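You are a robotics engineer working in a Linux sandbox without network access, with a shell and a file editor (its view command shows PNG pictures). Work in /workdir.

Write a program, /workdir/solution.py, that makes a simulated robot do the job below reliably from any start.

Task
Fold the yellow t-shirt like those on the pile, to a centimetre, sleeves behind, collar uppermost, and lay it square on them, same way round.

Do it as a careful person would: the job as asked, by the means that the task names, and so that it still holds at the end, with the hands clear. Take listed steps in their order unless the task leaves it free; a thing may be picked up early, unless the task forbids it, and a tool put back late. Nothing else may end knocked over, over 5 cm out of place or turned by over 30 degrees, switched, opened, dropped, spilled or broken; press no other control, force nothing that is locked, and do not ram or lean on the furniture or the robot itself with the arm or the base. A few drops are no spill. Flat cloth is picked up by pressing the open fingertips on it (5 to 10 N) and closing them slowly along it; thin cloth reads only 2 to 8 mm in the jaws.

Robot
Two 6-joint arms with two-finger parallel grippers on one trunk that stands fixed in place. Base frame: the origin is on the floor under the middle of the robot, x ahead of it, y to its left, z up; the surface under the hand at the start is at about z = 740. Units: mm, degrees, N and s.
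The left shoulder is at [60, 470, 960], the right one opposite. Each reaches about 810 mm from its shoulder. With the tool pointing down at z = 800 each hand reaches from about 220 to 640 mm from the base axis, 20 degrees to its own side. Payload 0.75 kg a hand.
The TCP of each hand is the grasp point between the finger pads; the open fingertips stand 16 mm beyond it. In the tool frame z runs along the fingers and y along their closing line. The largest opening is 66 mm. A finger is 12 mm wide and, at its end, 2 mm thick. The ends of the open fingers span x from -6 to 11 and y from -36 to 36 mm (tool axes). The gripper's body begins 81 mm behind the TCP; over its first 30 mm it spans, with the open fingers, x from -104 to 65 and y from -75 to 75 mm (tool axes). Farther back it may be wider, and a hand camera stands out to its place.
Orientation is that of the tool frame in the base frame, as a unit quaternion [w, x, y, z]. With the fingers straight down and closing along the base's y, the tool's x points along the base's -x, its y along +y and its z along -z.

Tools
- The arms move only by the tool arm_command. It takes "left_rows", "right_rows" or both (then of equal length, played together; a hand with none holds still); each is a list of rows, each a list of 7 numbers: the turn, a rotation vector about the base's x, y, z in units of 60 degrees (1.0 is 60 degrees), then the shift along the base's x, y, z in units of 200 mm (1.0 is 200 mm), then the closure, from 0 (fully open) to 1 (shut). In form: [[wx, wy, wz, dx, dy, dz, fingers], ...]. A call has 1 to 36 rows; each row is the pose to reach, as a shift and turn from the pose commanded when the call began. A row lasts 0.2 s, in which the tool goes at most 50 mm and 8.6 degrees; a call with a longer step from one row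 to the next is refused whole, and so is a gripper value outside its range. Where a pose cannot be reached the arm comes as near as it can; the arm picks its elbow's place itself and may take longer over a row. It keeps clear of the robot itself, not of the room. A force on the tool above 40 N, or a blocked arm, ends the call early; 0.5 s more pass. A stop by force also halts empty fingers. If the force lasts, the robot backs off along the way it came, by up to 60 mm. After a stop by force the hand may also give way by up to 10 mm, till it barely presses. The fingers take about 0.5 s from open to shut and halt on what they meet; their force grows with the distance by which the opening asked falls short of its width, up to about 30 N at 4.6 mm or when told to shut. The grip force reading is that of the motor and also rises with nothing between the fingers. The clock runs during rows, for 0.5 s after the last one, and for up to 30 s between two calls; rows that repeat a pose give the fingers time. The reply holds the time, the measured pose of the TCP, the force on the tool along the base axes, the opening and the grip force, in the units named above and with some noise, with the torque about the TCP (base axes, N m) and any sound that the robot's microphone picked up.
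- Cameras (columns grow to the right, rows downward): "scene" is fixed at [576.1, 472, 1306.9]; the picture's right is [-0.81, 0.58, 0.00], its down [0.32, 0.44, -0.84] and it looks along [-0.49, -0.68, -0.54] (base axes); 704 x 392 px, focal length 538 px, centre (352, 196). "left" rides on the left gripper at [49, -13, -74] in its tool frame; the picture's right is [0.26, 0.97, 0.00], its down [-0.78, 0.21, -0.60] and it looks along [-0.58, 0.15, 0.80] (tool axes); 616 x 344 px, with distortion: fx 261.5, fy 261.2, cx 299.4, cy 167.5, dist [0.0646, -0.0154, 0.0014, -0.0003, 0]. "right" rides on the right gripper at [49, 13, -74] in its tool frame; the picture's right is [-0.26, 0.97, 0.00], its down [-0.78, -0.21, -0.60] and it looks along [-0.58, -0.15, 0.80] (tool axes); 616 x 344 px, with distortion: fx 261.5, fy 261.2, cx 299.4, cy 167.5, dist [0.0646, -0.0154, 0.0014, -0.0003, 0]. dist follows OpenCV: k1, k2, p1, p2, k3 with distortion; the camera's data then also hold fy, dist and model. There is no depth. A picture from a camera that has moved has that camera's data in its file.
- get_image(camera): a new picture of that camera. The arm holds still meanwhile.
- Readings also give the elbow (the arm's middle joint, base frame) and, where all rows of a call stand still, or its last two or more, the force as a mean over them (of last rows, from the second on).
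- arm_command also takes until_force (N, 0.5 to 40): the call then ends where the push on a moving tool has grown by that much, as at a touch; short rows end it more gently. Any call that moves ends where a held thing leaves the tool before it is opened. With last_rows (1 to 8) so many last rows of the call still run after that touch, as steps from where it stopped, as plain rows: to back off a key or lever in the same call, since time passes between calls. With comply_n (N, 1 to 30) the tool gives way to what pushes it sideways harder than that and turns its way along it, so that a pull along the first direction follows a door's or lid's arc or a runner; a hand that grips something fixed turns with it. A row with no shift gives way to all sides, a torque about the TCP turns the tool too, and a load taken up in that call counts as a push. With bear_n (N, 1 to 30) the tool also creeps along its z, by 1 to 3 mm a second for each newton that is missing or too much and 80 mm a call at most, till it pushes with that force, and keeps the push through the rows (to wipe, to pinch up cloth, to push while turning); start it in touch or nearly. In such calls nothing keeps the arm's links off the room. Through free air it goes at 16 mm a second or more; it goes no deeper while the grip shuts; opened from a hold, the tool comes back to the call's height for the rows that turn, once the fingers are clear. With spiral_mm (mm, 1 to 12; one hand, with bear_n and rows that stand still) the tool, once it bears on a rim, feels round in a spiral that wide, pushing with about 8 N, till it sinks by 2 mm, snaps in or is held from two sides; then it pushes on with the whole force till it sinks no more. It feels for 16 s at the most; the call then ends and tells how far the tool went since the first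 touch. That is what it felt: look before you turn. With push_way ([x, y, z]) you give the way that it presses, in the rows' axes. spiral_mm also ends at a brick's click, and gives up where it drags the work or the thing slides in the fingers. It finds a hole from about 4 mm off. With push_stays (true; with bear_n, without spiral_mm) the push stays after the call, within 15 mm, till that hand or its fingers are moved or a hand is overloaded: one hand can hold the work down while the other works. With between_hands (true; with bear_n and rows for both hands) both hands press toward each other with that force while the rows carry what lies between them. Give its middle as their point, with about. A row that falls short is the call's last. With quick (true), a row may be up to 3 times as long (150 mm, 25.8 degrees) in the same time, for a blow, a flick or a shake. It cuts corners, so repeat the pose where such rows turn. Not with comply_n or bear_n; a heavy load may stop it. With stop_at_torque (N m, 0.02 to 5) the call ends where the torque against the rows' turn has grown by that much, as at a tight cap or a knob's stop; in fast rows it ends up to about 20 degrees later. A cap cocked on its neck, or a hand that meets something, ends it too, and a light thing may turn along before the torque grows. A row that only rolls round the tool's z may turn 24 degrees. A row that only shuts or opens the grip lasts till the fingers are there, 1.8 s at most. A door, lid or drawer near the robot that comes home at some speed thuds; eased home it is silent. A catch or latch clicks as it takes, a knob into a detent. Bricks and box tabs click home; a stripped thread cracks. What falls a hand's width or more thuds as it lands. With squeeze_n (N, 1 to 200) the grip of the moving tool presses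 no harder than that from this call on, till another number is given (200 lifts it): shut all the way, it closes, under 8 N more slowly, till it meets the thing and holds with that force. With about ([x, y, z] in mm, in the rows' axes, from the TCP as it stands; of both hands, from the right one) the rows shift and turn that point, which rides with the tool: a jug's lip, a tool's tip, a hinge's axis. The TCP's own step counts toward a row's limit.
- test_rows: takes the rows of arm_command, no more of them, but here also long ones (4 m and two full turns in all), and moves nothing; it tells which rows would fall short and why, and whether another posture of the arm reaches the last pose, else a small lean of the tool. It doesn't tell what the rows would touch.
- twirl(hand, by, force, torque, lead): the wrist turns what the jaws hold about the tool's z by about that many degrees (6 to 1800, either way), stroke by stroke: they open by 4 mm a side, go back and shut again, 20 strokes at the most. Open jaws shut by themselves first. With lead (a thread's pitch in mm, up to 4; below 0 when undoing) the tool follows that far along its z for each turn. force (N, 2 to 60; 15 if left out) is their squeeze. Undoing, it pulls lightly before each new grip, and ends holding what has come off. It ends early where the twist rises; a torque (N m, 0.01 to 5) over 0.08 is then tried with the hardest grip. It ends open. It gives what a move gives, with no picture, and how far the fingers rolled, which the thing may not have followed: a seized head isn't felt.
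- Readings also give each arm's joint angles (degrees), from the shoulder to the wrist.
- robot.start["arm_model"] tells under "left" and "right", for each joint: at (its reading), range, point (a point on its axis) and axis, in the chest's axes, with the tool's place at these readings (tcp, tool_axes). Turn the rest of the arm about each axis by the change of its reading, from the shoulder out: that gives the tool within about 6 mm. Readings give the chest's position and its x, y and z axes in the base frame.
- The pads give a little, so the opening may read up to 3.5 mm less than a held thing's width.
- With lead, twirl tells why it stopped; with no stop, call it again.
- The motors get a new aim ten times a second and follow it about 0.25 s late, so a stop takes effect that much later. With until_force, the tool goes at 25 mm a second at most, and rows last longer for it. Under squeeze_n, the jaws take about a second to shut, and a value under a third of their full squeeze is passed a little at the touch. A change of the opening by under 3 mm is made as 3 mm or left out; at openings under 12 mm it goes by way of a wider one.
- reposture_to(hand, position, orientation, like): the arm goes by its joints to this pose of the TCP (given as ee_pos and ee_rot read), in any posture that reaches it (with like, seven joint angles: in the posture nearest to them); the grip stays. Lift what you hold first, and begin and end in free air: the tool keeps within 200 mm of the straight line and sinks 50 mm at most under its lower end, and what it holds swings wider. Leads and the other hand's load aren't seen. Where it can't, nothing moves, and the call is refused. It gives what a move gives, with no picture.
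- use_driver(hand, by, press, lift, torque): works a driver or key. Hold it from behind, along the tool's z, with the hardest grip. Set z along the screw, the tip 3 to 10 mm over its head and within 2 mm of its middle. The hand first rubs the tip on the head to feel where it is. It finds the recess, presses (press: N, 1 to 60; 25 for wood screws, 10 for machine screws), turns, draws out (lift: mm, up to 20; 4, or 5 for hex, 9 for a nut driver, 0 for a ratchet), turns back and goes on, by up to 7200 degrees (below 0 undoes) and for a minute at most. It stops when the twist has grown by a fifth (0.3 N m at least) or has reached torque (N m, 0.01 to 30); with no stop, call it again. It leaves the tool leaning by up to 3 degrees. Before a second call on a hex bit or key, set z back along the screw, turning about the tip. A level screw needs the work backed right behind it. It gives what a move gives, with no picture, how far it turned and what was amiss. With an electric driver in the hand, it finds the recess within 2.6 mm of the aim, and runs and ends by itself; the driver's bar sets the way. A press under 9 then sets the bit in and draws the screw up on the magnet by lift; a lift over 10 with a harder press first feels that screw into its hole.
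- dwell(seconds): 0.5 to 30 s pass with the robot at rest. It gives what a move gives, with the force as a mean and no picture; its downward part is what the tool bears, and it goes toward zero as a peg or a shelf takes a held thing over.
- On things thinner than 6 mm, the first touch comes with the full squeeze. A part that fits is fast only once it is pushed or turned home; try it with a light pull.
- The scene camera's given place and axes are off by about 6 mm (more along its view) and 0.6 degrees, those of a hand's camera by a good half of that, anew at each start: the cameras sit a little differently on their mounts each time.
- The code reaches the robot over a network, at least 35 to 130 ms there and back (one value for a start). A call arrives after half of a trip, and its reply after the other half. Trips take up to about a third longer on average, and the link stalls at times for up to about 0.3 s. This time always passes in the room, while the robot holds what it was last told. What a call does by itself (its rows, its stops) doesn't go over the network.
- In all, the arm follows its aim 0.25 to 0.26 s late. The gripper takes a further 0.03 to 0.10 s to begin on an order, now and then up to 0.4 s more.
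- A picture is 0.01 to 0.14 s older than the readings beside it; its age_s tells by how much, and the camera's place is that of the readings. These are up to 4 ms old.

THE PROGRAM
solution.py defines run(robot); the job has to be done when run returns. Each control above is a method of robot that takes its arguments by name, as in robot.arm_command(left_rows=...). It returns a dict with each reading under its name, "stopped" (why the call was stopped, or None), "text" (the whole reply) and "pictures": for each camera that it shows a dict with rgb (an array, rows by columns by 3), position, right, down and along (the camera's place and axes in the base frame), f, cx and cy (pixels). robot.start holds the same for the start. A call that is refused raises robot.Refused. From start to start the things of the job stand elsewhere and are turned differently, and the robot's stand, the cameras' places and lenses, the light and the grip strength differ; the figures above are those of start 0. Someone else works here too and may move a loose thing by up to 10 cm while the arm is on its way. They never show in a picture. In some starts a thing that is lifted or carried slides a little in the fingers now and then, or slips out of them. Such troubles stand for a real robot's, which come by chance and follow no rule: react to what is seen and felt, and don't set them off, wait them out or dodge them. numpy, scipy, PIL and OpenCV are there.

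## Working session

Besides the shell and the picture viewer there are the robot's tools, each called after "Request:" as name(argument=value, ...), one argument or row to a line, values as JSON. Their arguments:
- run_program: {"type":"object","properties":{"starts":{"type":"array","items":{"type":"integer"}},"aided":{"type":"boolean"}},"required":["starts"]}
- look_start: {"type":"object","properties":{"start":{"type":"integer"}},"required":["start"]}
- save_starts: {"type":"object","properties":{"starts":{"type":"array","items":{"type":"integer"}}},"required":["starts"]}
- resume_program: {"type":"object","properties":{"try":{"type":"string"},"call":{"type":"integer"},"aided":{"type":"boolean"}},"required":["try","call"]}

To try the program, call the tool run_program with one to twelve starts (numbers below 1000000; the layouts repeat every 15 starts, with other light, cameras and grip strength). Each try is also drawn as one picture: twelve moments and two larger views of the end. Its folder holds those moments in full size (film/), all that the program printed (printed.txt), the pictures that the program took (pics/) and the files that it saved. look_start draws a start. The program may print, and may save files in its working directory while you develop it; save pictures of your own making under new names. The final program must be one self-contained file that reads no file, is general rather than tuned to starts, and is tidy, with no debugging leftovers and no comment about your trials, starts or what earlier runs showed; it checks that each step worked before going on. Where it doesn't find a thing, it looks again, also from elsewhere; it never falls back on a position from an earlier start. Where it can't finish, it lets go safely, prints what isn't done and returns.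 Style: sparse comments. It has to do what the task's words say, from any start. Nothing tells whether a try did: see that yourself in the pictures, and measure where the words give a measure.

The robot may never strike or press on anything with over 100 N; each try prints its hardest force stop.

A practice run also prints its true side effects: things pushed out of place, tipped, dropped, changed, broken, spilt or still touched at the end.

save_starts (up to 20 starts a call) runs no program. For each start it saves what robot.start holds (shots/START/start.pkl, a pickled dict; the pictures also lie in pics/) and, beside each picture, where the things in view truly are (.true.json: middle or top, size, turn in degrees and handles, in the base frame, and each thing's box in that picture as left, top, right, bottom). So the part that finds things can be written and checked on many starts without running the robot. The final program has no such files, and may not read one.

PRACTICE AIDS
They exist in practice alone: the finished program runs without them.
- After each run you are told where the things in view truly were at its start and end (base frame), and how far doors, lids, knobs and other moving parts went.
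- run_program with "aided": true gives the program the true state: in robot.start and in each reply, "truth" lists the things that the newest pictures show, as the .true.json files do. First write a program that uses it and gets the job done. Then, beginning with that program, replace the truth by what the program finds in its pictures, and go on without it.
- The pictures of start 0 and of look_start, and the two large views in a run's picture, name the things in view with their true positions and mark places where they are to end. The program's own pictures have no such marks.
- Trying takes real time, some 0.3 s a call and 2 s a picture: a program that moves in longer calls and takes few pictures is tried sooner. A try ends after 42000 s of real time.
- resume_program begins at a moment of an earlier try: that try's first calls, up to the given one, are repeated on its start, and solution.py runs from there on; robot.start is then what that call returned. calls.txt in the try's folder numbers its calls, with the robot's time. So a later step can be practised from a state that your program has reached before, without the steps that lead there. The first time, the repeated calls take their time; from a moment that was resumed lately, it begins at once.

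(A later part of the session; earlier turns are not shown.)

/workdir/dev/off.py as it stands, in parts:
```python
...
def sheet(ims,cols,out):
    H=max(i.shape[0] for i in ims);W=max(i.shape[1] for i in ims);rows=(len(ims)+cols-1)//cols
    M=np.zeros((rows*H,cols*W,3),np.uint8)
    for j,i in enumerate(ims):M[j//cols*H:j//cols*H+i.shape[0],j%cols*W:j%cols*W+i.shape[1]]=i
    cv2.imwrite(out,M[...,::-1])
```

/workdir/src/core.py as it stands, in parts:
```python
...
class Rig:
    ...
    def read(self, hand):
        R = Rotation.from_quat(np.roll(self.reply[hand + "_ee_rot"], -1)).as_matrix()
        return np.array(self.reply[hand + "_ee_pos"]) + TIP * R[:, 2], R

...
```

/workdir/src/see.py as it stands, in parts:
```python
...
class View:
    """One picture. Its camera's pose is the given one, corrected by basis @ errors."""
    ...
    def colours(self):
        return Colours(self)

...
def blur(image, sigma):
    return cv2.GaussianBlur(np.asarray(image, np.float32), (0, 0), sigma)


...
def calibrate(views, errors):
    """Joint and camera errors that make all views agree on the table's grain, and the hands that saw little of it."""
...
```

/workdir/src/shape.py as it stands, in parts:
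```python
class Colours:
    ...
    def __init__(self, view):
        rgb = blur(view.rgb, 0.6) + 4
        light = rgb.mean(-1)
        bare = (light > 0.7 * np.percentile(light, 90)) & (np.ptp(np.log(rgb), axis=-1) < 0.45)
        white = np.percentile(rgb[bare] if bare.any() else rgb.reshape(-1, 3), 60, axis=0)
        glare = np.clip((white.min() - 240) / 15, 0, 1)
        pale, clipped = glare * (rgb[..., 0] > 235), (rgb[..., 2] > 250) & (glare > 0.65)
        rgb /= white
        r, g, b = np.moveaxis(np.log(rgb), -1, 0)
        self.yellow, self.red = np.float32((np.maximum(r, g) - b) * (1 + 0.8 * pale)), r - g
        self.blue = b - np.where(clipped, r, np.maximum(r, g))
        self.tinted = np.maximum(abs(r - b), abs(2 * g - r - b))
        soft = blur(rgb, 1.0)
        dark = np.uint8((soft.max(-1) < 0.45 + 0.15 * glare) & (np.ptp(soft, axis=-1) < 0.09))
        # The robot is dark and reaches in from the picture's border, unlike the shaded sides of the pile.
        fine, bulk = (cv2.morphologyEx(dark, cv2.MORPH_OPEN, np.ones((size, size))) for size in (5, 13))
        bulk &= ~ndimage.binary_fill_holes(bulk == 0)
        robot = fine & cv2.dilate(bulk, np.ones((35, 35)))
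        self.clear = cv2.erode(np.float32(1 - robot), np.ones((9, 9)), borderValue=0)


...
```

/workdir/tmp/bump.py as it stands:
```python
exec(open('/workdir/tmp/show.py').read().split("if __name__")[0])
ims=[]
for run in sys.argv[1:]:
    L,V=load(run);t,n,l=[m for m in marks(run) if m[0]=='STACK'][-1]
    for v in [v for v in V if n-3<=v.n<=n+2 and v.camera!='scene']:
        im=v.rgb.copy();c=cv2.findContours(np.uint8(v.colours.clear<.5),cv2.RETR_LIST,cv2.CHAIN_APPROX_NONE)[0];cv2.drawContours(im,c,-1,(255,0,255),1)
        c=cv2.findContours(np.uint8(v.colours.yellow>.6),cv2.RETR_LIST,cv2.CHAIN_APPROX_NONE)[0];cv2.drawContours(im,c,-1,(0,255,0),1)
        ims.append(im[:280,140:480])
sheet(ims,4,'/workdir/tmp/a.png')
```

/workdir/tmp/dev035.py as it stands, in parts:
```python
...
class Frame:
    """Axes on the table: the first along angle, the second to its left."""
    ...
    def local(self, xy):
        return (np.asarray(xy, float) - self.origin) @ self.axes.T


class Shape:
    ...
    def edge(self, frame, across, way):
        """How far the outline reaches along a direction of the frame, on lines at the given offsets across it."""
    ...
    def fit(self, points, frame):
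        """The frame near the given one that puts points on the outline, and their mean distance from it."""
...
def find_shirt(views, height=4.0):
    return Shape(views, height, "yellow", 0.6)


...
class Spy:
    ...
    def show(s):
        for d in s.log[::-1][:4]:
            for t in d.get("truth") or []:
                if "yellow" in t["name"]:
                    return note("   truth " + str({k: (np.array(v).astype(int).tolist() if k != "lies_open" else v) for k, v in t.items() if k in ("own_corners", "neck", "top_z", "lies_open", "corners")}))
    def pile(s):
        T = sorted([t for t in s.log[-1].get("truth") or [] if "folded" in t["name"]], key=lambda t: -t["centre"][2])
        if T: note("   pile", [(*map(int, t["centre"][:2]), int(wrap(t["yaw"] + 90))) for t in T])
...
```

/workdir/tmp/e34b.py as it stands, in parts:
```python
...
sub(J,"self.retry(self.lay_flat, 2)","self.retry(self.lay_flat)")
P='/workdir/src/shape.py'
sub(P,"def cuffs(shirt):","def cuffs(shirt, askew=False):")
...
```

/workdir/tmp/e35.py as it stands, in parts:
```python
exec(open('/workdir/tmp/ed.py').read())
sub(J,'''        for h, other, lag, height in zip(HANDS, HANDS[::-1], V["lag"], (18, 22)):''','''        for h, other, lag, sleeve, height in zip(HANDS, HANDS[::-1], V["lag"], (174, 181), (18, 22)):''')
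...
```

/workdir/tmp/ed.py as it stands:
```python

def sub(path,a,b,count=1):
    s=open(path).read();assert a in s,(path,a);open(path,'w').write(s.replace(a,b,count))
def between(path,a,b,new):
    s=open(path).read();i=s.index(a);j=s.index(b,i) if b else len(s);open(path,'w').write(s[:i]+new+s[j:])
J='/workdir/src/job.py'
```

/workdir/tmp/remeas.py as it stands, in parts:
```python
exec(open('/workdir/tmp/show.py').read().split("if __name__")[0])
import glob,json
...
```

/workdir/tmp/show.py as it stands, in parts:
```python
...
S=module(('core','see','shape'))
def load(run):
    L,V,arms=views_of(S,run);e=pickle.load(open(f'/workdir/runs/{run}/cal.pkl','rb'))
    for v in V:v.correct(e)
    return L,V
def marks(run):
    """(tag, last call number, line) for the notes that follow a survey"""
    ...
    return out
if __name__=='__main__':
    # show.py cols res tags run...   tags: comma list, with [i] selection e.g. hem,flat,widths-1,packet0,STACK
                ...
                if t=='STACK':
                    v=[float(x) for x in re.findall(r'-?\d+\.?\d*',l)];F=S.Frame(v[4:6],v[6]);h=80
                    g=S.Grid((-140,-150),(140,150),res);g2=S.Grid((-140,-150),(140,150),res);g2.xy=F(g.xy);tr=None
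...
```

View /workdir/tmp/a.png

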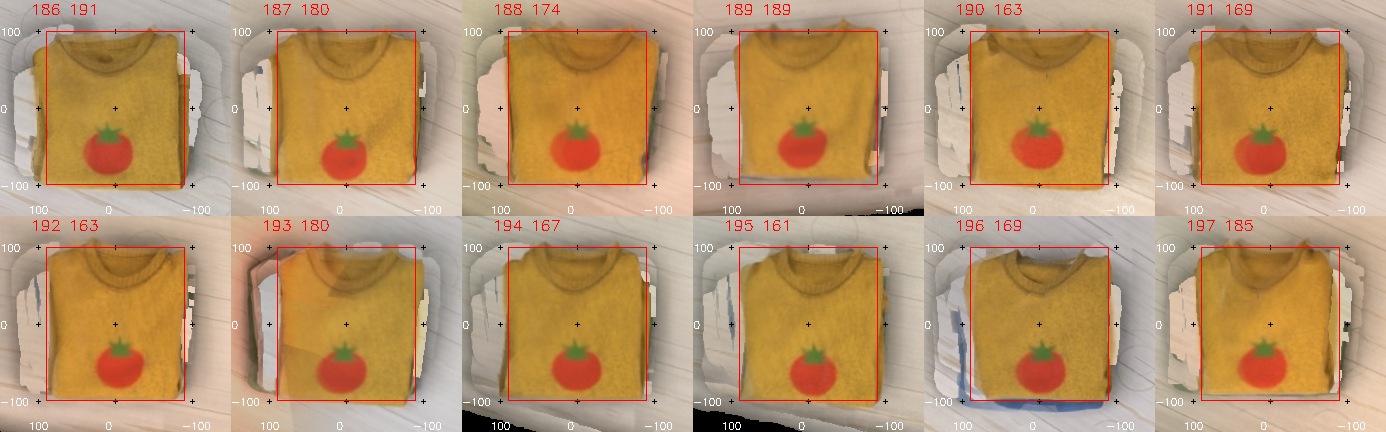

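```bash
cd /workdir; cat > tmp/exact.py <<'E'
# accurate on-pile size: every view gets its own pose from the table's grain
exec(open('/workdir/tmp/show.py').read().split("if __name__")[0])
import glob,json,copy
S.note=lambda *a:None
num=lambda l:[float(x) for x in re.findall(r'-?\d+\.?\d*',re.sub(r'float64','',l))]
def refine(views):
    W=[]
    for k,v in enumerate(views):
        w=copy.copy(v);w.given=(v.R,v.eye);w.basis=np.zeros((6,6*len(views)));w.basis[:,6*k:6*k+6]=np.eye(6);W.append(w)
    old=S.View.SPREAD;S.View.SPREAD=np.tile([.7,.7,.7,3,3,3.],len(views))
    cnt=[]
    try:e,_=S.calibrate(W,np.zeros(6*len(views)))
    finally:S.View.SPREAD=old
    return W,e.reshape(-1,6)
def size(sh,ang):
    G=sh.fit(S.FOLDED,S.Frame(sh.middle,ang))[0]
    left,right=(sh.edge(G,[-55,-30,0,30,55],(0,s)) for s in (1,-1))
    near,far=(sh.edge(G,[-48,-24,0,24,48],(s,0)) for s in (-1,1))
    near,far=(np.mean([e[:2].max(),e[3:].max()]) for e in (near,far))
    return near+far,(left+right).mean(),*np.ptp(G.local(sh.rim),axis=0),left+right
if __name__=='__main__':
  out={}
  for d in sorted(sum((glob.glob(f'runs/{r}*') for r in sys.argv[1:]),[])):
    run=d[5:];M=[m for m in marks(run) if m[0]=='STACK']
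    if not M:continue
    L,V=load(run);t,n,l=M[-1];v=num(l);F=S.Frame(v[4:6],v[6])
    W=[x for x in V if n-3<=x.n<=n+2 and x.camera!='scene'];later=[x for x in V if x.n>n+2 and x.camera!='scene']
    earlier=[x for x in V if x.n<n-3 and x.camera!='scene'][-5:]
    X,e=refine(W+earlier+later[:2])
    a=size(S.find_shirt(W,66),F.angle);b=size(S.find_shirt(X[:4],70),F.angle);c=size(S.find_shirt(X[:4],[64,70,76]),F.angle)
    s=''
    if later:
        try:s=np.round(size(S.find_shirt([X[4+len(earlier)]],75),F.angle)[:4]),np.round(size(S.find_shirt([later[0]],75),F.angle)[:4])
        except Exception as x:s=x
    print(run,'prog',np.round(a[:2]),'ref70',np.round(b[:4]),'hull',np.round(c[:4]),'top',*s,'err',abs(e[:4,:3]).max().round(1),abs(e[:4,3:]).max().round(1),flush=True)
    out[run]=dict(L=b[0],W=b[1],box=b[2:4],rows=b[4].tolist(),hull=c[:4])
  try:old=json.load(open('tmp/exact.json'))
  except:old={}
  json.dump({**old,**out},open('tmp/exact.json','w'))
E
time python tmp/exact.py 036_
```

```text
036_start186 prog [202. 182.] ref70 [199. 184. 207. 193.] hull [204. 188. 212. 198.] top [197. 186. 206. 195.] [198. 186. 207. 196.] err 0.3 2.9
036_start187 prog [195. 179.] ref70 [196. 181. 198. 187.] hull [197. 184. 201. 190.] top [196. 177. 199. 184.] [196. 178. 198. 185.] err 0.2 1.2
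036_start188 prog [199. 171.] ref70 [198. 175. 202. 189.] hull [200. 179. 205. 191.] top [194. 178. 199. 190.] [194. 178. 201. 190.] err 0.2 1.3
036_start189 prog [194. 166.] ref70 [193. 166. 199. 176.] hull [194. 169. 199. 178.] top [192. 167. 209. 174.] [190. 167. 216. 175.] err 0.3 3.6
036_start190 prog [202. 164.] ref70 [200. 168. 206. 176.] hull [205. 172. 209. 180.] top [198. 172. 204. 179.] [198. 172. 204. 179.] err 0.2 2.2
036_start191 prog [198. 180.] ref70 [194. 186. 200. 194.] hull [201. 188. 207. 196.] top [197. 185. 201. 192.] [197. 185. 199. 193.] err 0.1 1.2
036_start192 prog [197. 162.] ref70 [196. 164. 200. 172.] hull [198. 168. 206. 176.] top err 0.2 0.7
036_start193 prog [171. 166.] ref70 [172. 170. 200. 179.] hull [177. 174. 204. 181.] top [194. 170. 198. 177.] [196. 170. 198. 178.] err 0.2 1.2
036_start194 prog [196. 176.] ref70 [193. 177. 198. 183.] hull [198. 180. 200. 187.] top [196. 177. 198. 184.] [196. 177. 198. 184.] err 0.3 1.1
036_start195 prog [194. 172.] ref70 [193. 174. 199. 183.] hull [195. 178. 205. 184.] top [191. 176. 206. 199.] [192. 175. 203. 200.] err 0.4 1.8
036_start196 prog [189. 168.] ref70 [186. 171. 191. 181.] hull [189. 174. 195. 182.] top [183. 173. 187. 180.] [183. 173. 188. 180.] err 0.2 1.3
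036_start197 prog [192. 158.] ref70 [194. 161. 197. 166.] hull [194. 167. 197. 171.] top [191. 166. 194. 172.] [190. 166. 193. 173.] err 0.5 1.9
real	8m9.536s
user	8m43.590s
sys	0m1.788s
```

View /workdir/runs/036_start193/film.png

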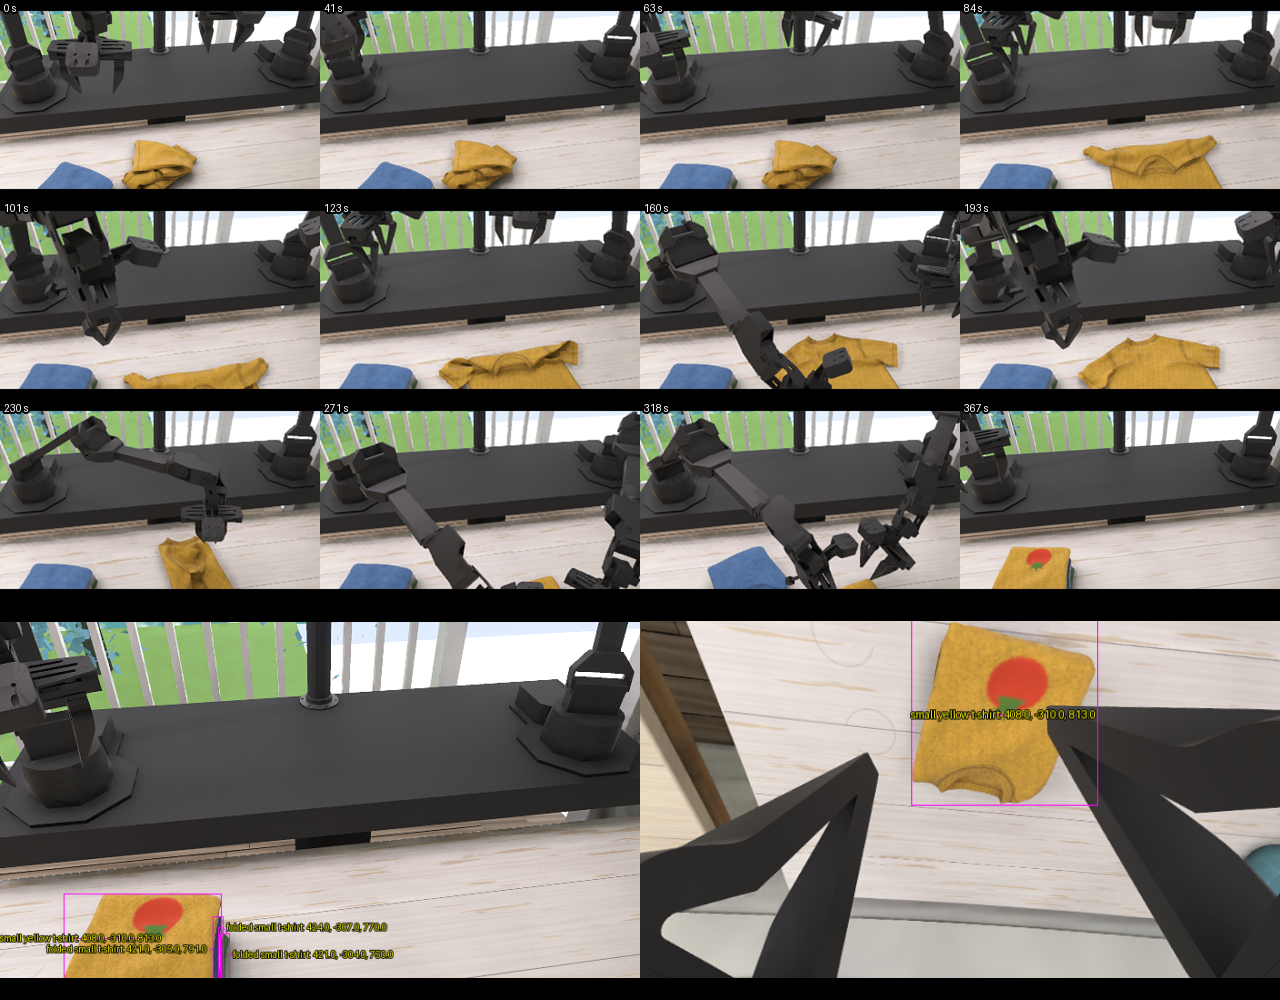

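```bash
cd /workdir; python tmp/bump.py 036_start193 036_start189 036_start196; python - <<'E'
exec(open('/workdir/tmp/show.py').read().split("if __name__")[0])
import glob
for d in sorted(glob.glob('runs/03[56]_*')):
    run=d[5:];L,V=load(run);t,n,l=[m for m in marks(run) if m[0]=='STACK'][-1];o=[]
    for v in [v for v in V if n-3<=v.n<=n+2 and v.camera!='scene']:
        rgb=S.blur(v.rgb,0.6)+4;light=rgb.mean(-1);bare=(light>0.7*np.percentile(light,90))&(np.ptp(np.log(rgb),axis=-1)<0.45)
        white=np.percentile(rgb[bare] if bare.any() else rgb.reshape(-1,3),60,axis=0);soft=S.blur(rgb/white,1)
        o.append('%s %s %.2f'%(v.camera[0],white.astype(int),1-v.colours.clear.mean()))
    print(run,*o)
E
```

```text
035_start174 l [196 177 160] 0.54 r [173 164 153] 0.51 l [209 190 172] 0.40 r [189 179 167] 0.61
035_start175 l [257 256 246] 0.45 r [206 198 187] 0.45 l [234 233 223] 0.38 r [223 214 203] 0.59
035_start176 l [213 196 182] 0.45 r [173 166 157] 0.42 l [202 187 174] 0.38 r [190 181 172] 0.54
035_start177 l [247 226 205] 0.51 r [203 192 174] 0.48 l [251 231 210] 0.42 r [204 191 175] 0.61
035_start178 l [223 208 193] 0.46 r [192 176 162] 0.46 l [237 221 206] 0.41 r [197 180 166] 0.58
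035_start179 l [205 189 171] 0.53 r [171 155 138] 0.51 l [213 197 178] 0.42 r [175 158 142] 0.63
035_start180 l [185 177 168] 0.55 r [175 167 156] 0.51 l [192 184 175] 0.42 r [171 163 152] 0.63
035_start181 l [168 162 154] 0.39 r [175 165 154] 0.35 l [174 170 162] 0.36 r [191 179 167] 0.51
035_start182 l [184 179 166] 0.46 r [175 165 155] 0.44 l [187 182 171] 0.41 r [189 177 167] 0.50
035_start183 l [211 199 186] 0.47 r [177 175 172] 0.47 l [191 182 169] 0.40 r [172 170 167] 0.58
035_start184 l [242 234 219] 0.50 r [226 211 189] 0.48 l [249 240 225] 0.41 r [250 233 209] 0.60
035_start185 l [244 235 229] 0.47 r [207 197 191] 0.51 l [228 220 215] 0.43 r [206 197 192] 0.62
036_start186 l [171 165 163] 0.44 r [202 198 193] 0.40 l [176 172 170] 0.37 r [215 209 202] 0.51
036_start187 l [231 218 200] 0.46 r [237 216 198] 0.42 l [233 220 201] 0.39 r [244 223 204] 0.54
036_start188 l [198 186 153] 0.48 r [201 171 150] 0.48 l [199 189 157] 0.40 r [192 164 144] 0.59
036_start189 l [247 219 195] 0.54 r [224 207 191] 0.48 l [237 213 191] 0.41 r [243 224 207] 0.59
036_start190 l [212 196 176] 0.43 r [161 149 134] 0.43 l [188 175 156] 0.37 r [174 161 144] 0.57
036_start191 l [213 196 179] 0.45 r [196 178 164] 0.41 l [227 209 191] 0.38 r [197 179 165] 0.53
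036_start192 l [191 172 155] 0.52 r [165 147 131] 0.51 l [194 174 158] 0.40 r [171 152 135] 0.60
036_start193 l [258 239 193] 0.31 r [204 201 198] 0.46 l [258 240 193] 0.30 r [208 204 202] 0.58
036_start194 l [205 199 183] 0.53 r [176 168 155] 0.51 l [172 168 154] 0.42 r [162 154 143] 0.63
036_start195 l [215 211 197] 0.56 r [195 186 170] 0.51 l [209 207 193] 0.45 r [179 170 156] 0.62
036_start196 l [178 170 161] 0.40 r [157 153 152] 0.36 l [191 184 174] 0.35 r [161 156 155] 0.53
036_start197 l [199 192 172] 0.40 r [175 154 134] 0.42 l [207 199 180] 0.40 r [203 178 155] 0.53
```

View /workdir/tmp/a.png

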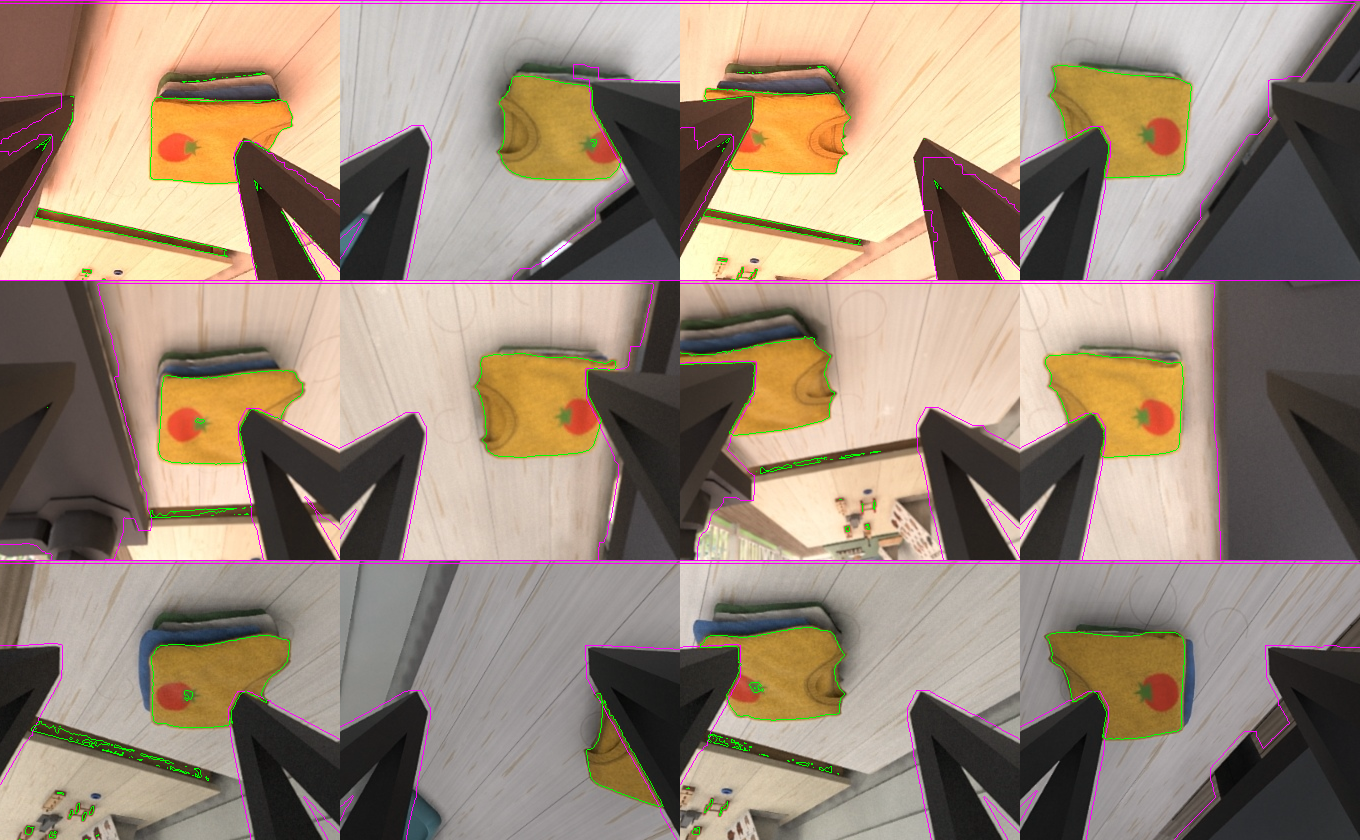

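```bash
cd /workdir; python - <<'E'
exec(open('/workdir/tmp/ed.py').read())
sub('/workdir/src/shape.py','''        dark = np.uint8((soft.max(-1) < 0.45 + 0.15 * glare) & (np.ptp(soft, axis=-1) < 0.09))
        # The robot is dark and reaches in from the picture's border, unlike the shaded sides of the pile.
''','''        # The robot is dark grey and reaches in from the picture's border, unlike the shaded sides of the pile.
        dark = soft.max(-1) < 0.45 + 0.15 * glare
        grey = np.median(soft[dark], axis=0) if dark.any() else np.ones(3)
        dark = np.uint8(dark & (np.ptp(soft / grey, axis=-1) * grey.mean() < 0.09))
''')
E
python tmp/bump.py 036_start193 036_start189 035_start175;  python tmp/remeas.py 036 2>&1 | tail -3; cat > tmp/tuck.py <<'E'
import glob,re,sys,numpy as np
num=lambda l:[float(x) for x in re.findall(r'-?\d+\.?\d*',re.sub(r'float64','',l))]
np.set_printoptions(suppress=True,linewidth=170)
T=[];SL={0:[],1:[]}
for d in sorted(sum((glob.glob(f'runs/{r}_*') for r in sys.argv[1:]),[])):
    N=[l for l in open(d+'/notes.txt').read().split('\n') if l.startswith(('widths','tuck','flares','sleeve'))]
    k=0
    for i,l in enumerate(N):
        if l.startswith('sleeve') and i+1<len(N) and N[i+1].startswith('widths') and k<2:
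            w=np.array(num(N[i+1])).reshape(2,6);p=np.array(num(N[i-1])).reshape(2,6)[0] if k else np.zeros(6)
            SL[k].append([*num(l),*w[k,:4],*w.sum(0)[:4],p[1:3].mean()]);k+=1
        if l.startswith('tuck') and N[i+1].startswith('widths') and N[i-2].startswith('widths'):
            b=np.array(num(N[i-2])).reshape(2,6).sum(0);a=np.array(num(N[i+1])).reshape(2,6).sum(0);u,w,g=num(l);f=num(N[i-1])
            T.append([d[14:],l.split()[1][0],f[:2],int(w-g),b.astype(int)[1:],a.astype(int)[1:]])
for t in sorted(T,key=lambda t:t[3]):print(*t)
for k in(0,1):
    R=np.array(SL[k]);print('sleeve',k,len(R),R.mean(0).round(),R.std(0).round(1))
    for lab,y in (('own',R[:,5:7].mean(1)),('sum',R[:,9:11].mean(1)),('mid',R[:,11]))[:1+2*k]:
        X=np.c_[np.ones(len(R)),R[:,:4]-R[:,:4].mean(0)]
        if k:X=np.c_[X,R[:,12]-R[:,12].mean()]
        b=np.linalg.lstsq(X,y,rcond=None)[0];print('  ',lab,'[1 u w slant end (left)]',b.round(2),'sd %.1f -> %.1f'%(y.std(),np.sqrt(((X@b-y)**2).sum()/(len(R)-len(b)))))
E
python tmp/tuck.py 033 034 035 036
```

```text
    c=np.array(num(T[0])[1:9]).reshape(4,2);c=c[c[:,0].argsort()]
                   ~^^^
IndexError: list index out of range
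175 l [95.0, 75.5] 36 [145 154 155 162 165] [149 147 139 133 129]
176 r [77.0, 91.5] 36 [157 157 163 166 160] [160 155 159 151 143]
186 r [85.5, 97.5] 36 [157 156 163 175 181] [157 155 161 161 155]
196 r [78.0, 96.0] 36 [156 157 157 168 171] [160 156 149 139 138]
197 r [79.0, 97.5] 36 [147 153 157 167 171] [150 153 152 149 150]
153 r [92.5, 98.0] 38 [151 158 168 178 188] [156 156 158 150 158]
155 r [88.5, 99.5] 38 [147 157 167 181 187] [147 153 159 155 154]
159 r [95.0, 100.0] 38 [148 156 169 182 191] [150 154 158 156 153]
161 r [93.0, 98.5] 38 [139 155 167 179 189] [143 155 161 161 159]
172 r [77.5, 95.5] 38 [157 154 153 163 169] [160 156 154 145 135]
177 r [76.0, 105.5] 38 [149 149 152 166 176] [150 152 149 140 134]
185 r [83.5, 105.0] 38 [153 155 160 176 183] [155 151 152 153 148]
192 r [78.5, 104.5] 38 [151 153 161 169 175] [152 150 150 142 139]
168 l [111.5, 71.5] 46 [165 161 161 159 175] [166 164 164 157 146]
173 r [78.5, 113.0] 50 [157 153 167 178 187] [160 159 155 138 128]
188 l [110.5, 73.0] 50 [157 156 155 152 177] [157 159 157 154 147]
181 r [70.5, 112.5] 53 [149 143 147 169 180] [148 148 138 135 128]
194 r [80.0, 113.0] 54 [157 156 156 176 184] [159 154 156 150 140]
189 r [79.0, 120.0] 64 [156 153 155 178 194] [158 154 150 148 140]
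184 l [120.5, 84.5] 65 [147 150 151 170 204] [146 152 151 155 154]
130 l [123.5, 85.5] 70 [140 113 148 175 196] [147 145 147 152 145]
183 r [71.5, 130.0] 72 [149 147 153 171 191] [152 146 144 142 134]
164 l [125.0, 117.0] 74 [159 160 161 187 237] [159 159 161 171 181]
182 r [88.5, 129.0] 74 [154 151 163 181 213] [155 155 165 163 157]
191 l [123.0, 84.0] 74 [161 155 159 173 205] [161 157 158 157 153]
162 r [78.5, 133.0] 75 [159 158 155 185 202] [160 157 155 151 147]
176 l [124.0, 90.0] 76 [157 153 161 174 212] [157 157 163 166 160]
160 r [68.0, 132.0] 78 [150 142 140 176 182] [149 142 143 139 132]
168 r [108.0, 131.0] 78 [161 159 161 187 234] [165 161 161 159 175]
173 l [129.5, 117.0] 78 [157 155 163 201 241] [157 153 167 178 187]
157 r [89.0, 135.0] 80 [152 156 161 180 223] [154 158 164 168 170]
165 l [128.5, 83.0] 80 [164 160 162 175 211] [164 161 163 163 159]
178 r [80.5, 133.5] 80 [155 152 156 192 207] [157 155 156 156 149]
179 r [75.5, 132.5] 80 [152 154 157 192 206] [154 156 156 150 146]
188 r [109.0, 130.5] 80 [155 156 155 186 235] [157 156 155 152 177]
166 r [80.0, 133.0] 82 [163 154 156 197 196] [163 155 152 154 146]
190 r [81.5, 136.0] 82 [153 153 157 197 193] [153 157 157 159 153]
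193 r [79.5, 137.0] 82 [152 152 156 188 206] [156 154 156 156 152]
158 r [73.5, 134.5] 84 [149 145 147 183 189] [152 150 150 147 144]
195 r [79.5, 139.5] 86 [158 155 160 194 216] [161 154 159 155 150]
187 r [81.5, 142.5] 89 [156 157 161 206 220] [156 157 162 166 157]
151 r [88.0, 141.5] 90 [153 159 167 188 229] [160 164 168 170 170]
sleeve 0 47 [124. 181.  16. -20.  80.  79.  78.  80. 206. 296. 236. 218.   0.] [ 3.1  3.3  4.4  4.3  4.   3.5  3.2  4.2  9.8  7.1 22.8  4.7  0. ]
   own [1 u w slant end (left)] [78.18  0.04  0.46  0.13  0.61] sd 3.1 -> 2.5
sleeve 1 47 [123. 179.  23. -23.  77.  77.  77.  79. 154. 155. 154. 159.  78.] [5.4 5.1 5.1 8.4 7.2 6.2 7.  5.6 7.9 6.1 7.5 6.  3.1]
   own [1 u w slant end (left)] [76.91  0.03  0.99 -0.35  0.62  0.31] sd 6.1 -> 3.0
   sum [1 u w slant end (left)] [154.28   0.08   0.94  -0.3    0.55   0.91] sd 6.1 -> 3.3
   mid [1 u w slant end (left)] [158.74  -0.11   0.69   0.14   0.46   0.58] sd 6.0 -> 5.5
```

View /workdir/tmp/a.png

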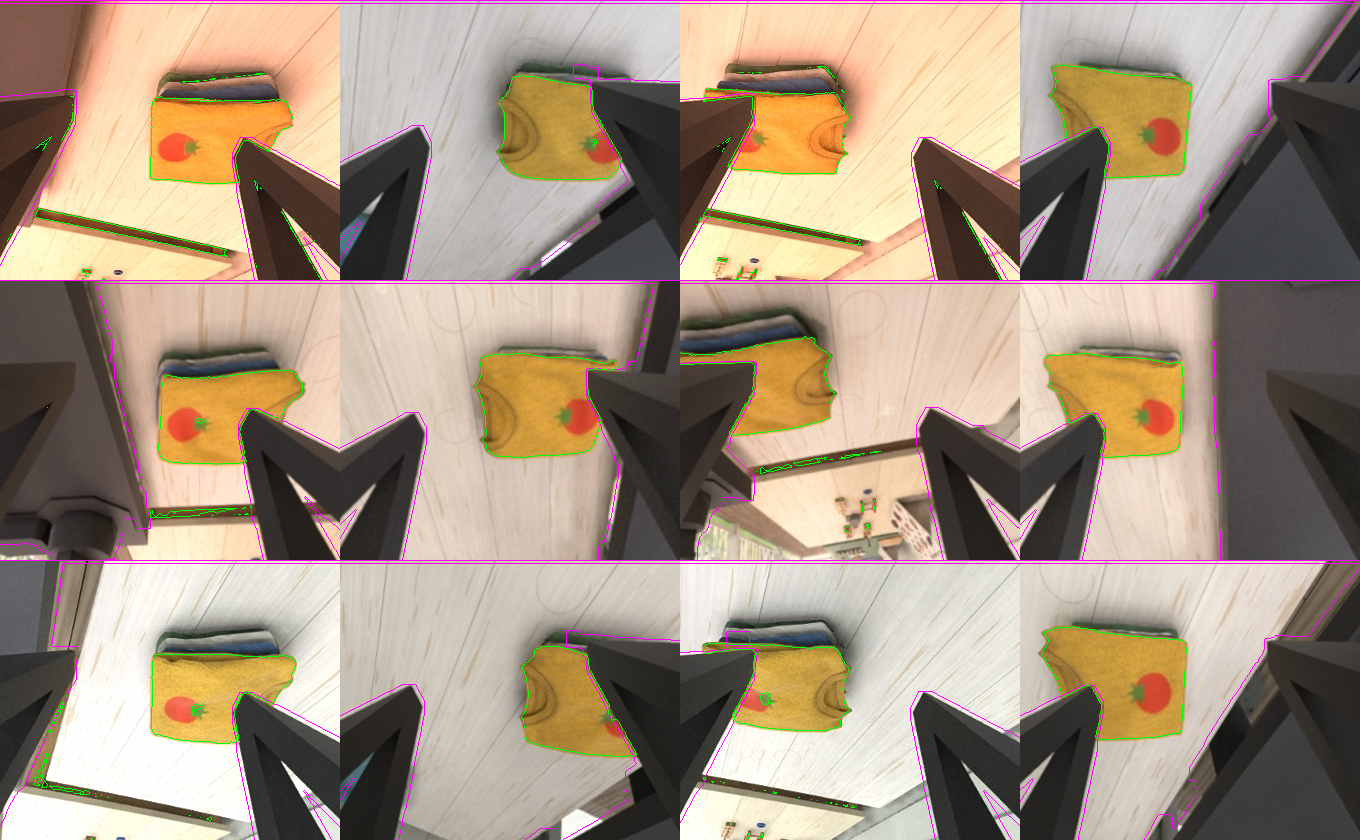

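```bash
cd /workdir; sed -i 's/^    N=open(d+.\/notes.txt.).read().split(.\\n.);T=\[x for x in N if x.startswith(.TRUE.)\]/&\n    T=T or ["TRUE 0 0 0 0 0 0 0 0 0"]/' tmp/remeas.py; python tmp/remeas.py 036 | cut -c1-90; cat tmp/lat.py; python tmp/show.py 6 1.3 widths-1,packet0 $(cd runs; ls -d 036_*)
```

```text
036_start186 old [201.0, 183.0] new 200 183 [184 184 181 180 185] box [211. 194.] true [0.
036_start187 old [196.0, 179.0] new 195 179 [176 182 182 176 178] box [200. 187.] true [0.
036_start188 old [200.0, 172.0] new 199 171 [162 165 170 176 181] box [208. 187.] true [0.
036_start189 old [194.0, 166.0] new 194 166 [156 161 163 174 176] box [199. 176.] true [0.
036_start190 old [202.0, 165.0] new 202 164 [160 161 164 164 170] box [207. 173.] true [0.
036_start191 old [198.0, 180.0] new 198 180 [177 180 178 178 183] box [203. 191.] true [0.
036_start192 old [200.0, 163.0] new 197 162 [162 158 160 164 166] box [203. 168.] true [0.
036_start193 old [170.0, 166.0] new 201 165 [165 162 161 166 172] box [204. 175.] true [0.
036_start194 old [197.0, 176.0] new 196 176 [177 177 175 175 174] box [202. 183.] true [0.
036_start195 old [195.0, 172.0] new 194 172 [172 169 166 177 174] box [201. 181.] true [0.
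036_start196 old [189.0, 168.0] new 189 168 [166 160 164 174 178] box [192. 179.] true [0.
036_start197 old [192.0, 158.0] new 192 158 [157 154 157 160 160] box [196. 163.] true [0.
exec(open('/workdir/tmp/show.py').read().split("if __name__")[0])
import glob
num=lambda l:[float(x) for x in re.findall(r'-?\d+\.?\d*',re.sub(r'float64','',l))]
A=[]
for d in sorted(sum((glob.glob(f'runs/{r}_*') for r in sys.argv[1:]),[])):
    N=open(d+'/notes.txt').read().split('\n')
    k=[i for i,l in enumerate(N) if l.startswith('half')]
    if not k:continue
    i=k[0];f=max(j for j in range(i) if N[j].startswith('flat'));v=num(N[f]);F=S.Frame(v[:2],v[2])
    for l in N[f:i]:
        if l.startswith('centre'):v=num(l);last=v[2];F=S.Frame(F(v[:2]),F.angle+v[2])
    L=pickle.load(open(d+'/log.pkl','rb'));n=int(re.match(r'\[(\d+)',N[i+1]).group(1))
    T=[shirt(x.get('truth')) for x in L[n-3:n] if shirt(x.get('truth'))][-1];T2=[shirt(x.get('truth')) for x in L[n+6:n+12] if shirt(x.get('truth'))][-1]
    n0=F.local(T['neck'][:2]);loc=lambda p:F.local(np.array(p)[...,:2])-[0,n0[1]]
    c=loc(T2['corners']);c=c[np.lexsort((c[:,1],c[:,0]>280))];H=num(N[i])
    h0=np.sort(loc(T['own_corners'][:2])[:,1]);h1=np.sort(loc(T2['own_corners'][:2])[:,1])
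    print(d[14:],'ang %.0f (%.0f)'%(F.angle,last),'spans',np.round(H[2:4]),'neck0 %.0f'%n0[1],'neck1 %.0f'%loc(T2['neck'])[1],'fold',c[:2,1].round(),'skew %.0f'%(c[1,0]-c[0,0]),'collar',c[2:,1].round(),'hem',h0.round(),h1.round())
```

View /workdir/tmp/a.png

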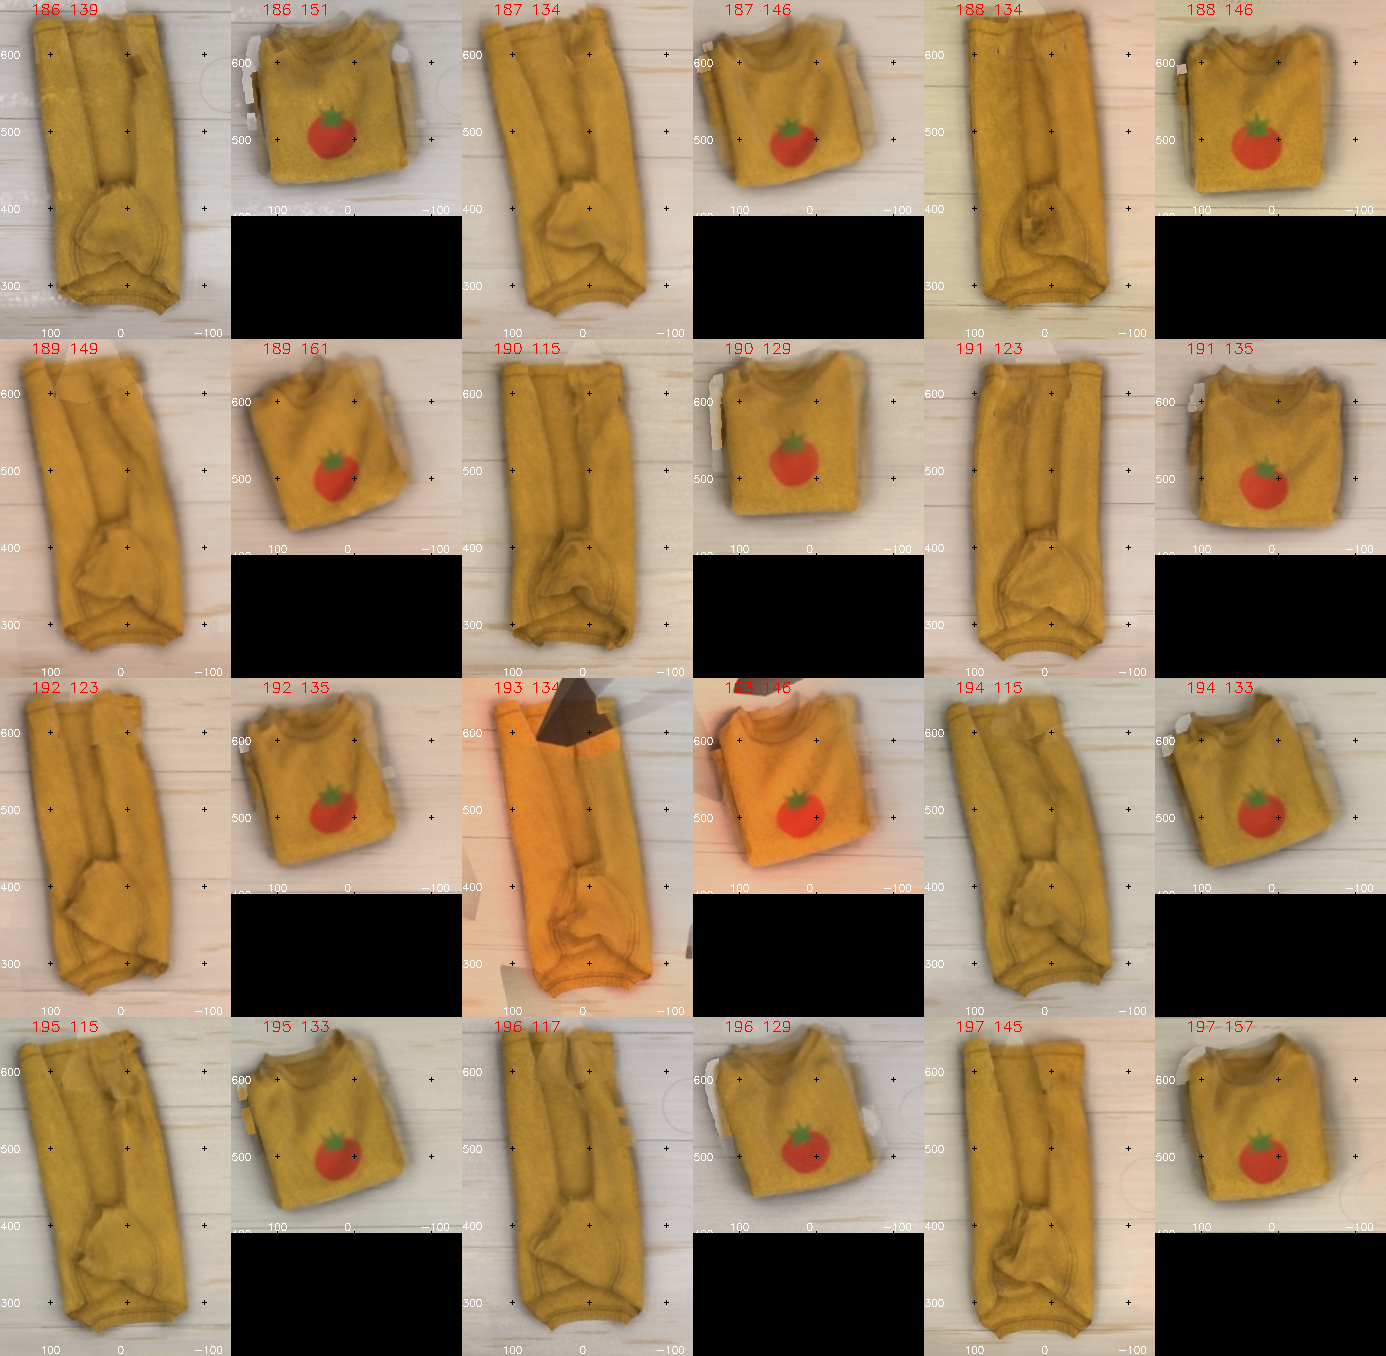

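```bash
cd /workdir; sed -i 's/    c=np.array(num(\[l for l in N if l.startswith(.TRUE.)\]\[0\])\[1:9\]).reshape(4,2)/    c=np.zeros((4,2))/' tmp/reg4.py; python tmp/reg4.py 033 034 035 036 | tail -28 | head -26; cat > tmp/topv.py <<'E'
exec(open('/workdir/tmp/show.py').read().split("if __name__")[0])
ims=[]
for run in sys.argv[1:]:
    L,V=load(run);t,n,l=[m for m in marks(run) if m[0]=='STACK'][-1]
    for v in [v for v in V if v.n>n+2 and v.camera!='scene'][:1]:
        im=v.rgb.copy();c=cv2.findContours(np.uint8(v.colours.clear<.5),cv2.RETR_LIST,cv2.CHAIN_APPROX_NONE)[0];cv2.drawContours(im,c,-1,(255,0,255),1)
        ims.append(im[:260,130:480])
sheet(ims,4,'/workdir/tmp/a.png')
E
python tmp/topv.py $(cd runs; ls -d 036_*); grep -E 'pile seen' runs/036_*/notes.txt | awk '{print $NF}' | sort | uniq -c
```

```text
036 196 slv [153 156 157 157 168 171] tuck 1 [156 160 156 149 139 138] P [163 159 161 161 154] S [166 160 164 174 178] 168 179
036 197 slv [149 147 153 157 167 171] tuck 1 [149 150 153 152 149 150] P [166 166 162 166 163] S [157 154 157 160 160] 158 163
P mean 170 sd 9.0
    up [166.91   1.1 ] sd 7.3
    up hem [169.47   0.6    0.52] sd 5.3
    up mid hem [169.3    0.47   0.24   0.42] sd 5.3
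    top up mid hem [169.38   0.08   0.34   0.29   0.4 ] sd 5.4
    up over [163.59   1.13   1.21] sd 5.0
    up mid over [164.7    0.82   0.33   0.96] sd 4.9
    P [171.   1.] sd 0.0
S mean 174 sd 9.9
    up [170.64   1.2 ] sd 8.1
    up hem [173.01   0.73   0.48] sd 6.6
    up mid hem [172.82   0.58   0.28   0.37] sd 6.7
    top up mid hem [172.91   0.08   0.45   0.33   0.35] sd 6.7
    up over [167.13   1.23   1.27] sd 5.8
    up mid over [167.73   1.07   0.17   1.14] sd 5.9
    P [174.99   0.99] sd 4.4
box mean 184 sd 11.6
    up [180.41   1.44] sd 9.3
    up hem [183.01   0.92   0.53] sd 7.8
    up mid hem [182.8    0.76   0.3    0.41] sd 7.8
    top up mid hem [183.14   0.3    0.26   0.52   0.34] sd 7.8
    up over [176.77   1.48   1.32] sd 7.3
    up mid over [177.71   1.21   0.27   1.11] sd 7.3
    P [185.54   1.09] sd 6.3
      1 0.83
      1 0.87
      3 0.89
      1 0.9
      2 0.91
      4 0.92
      2 0.93
      2 0.98
     82 1.0
```

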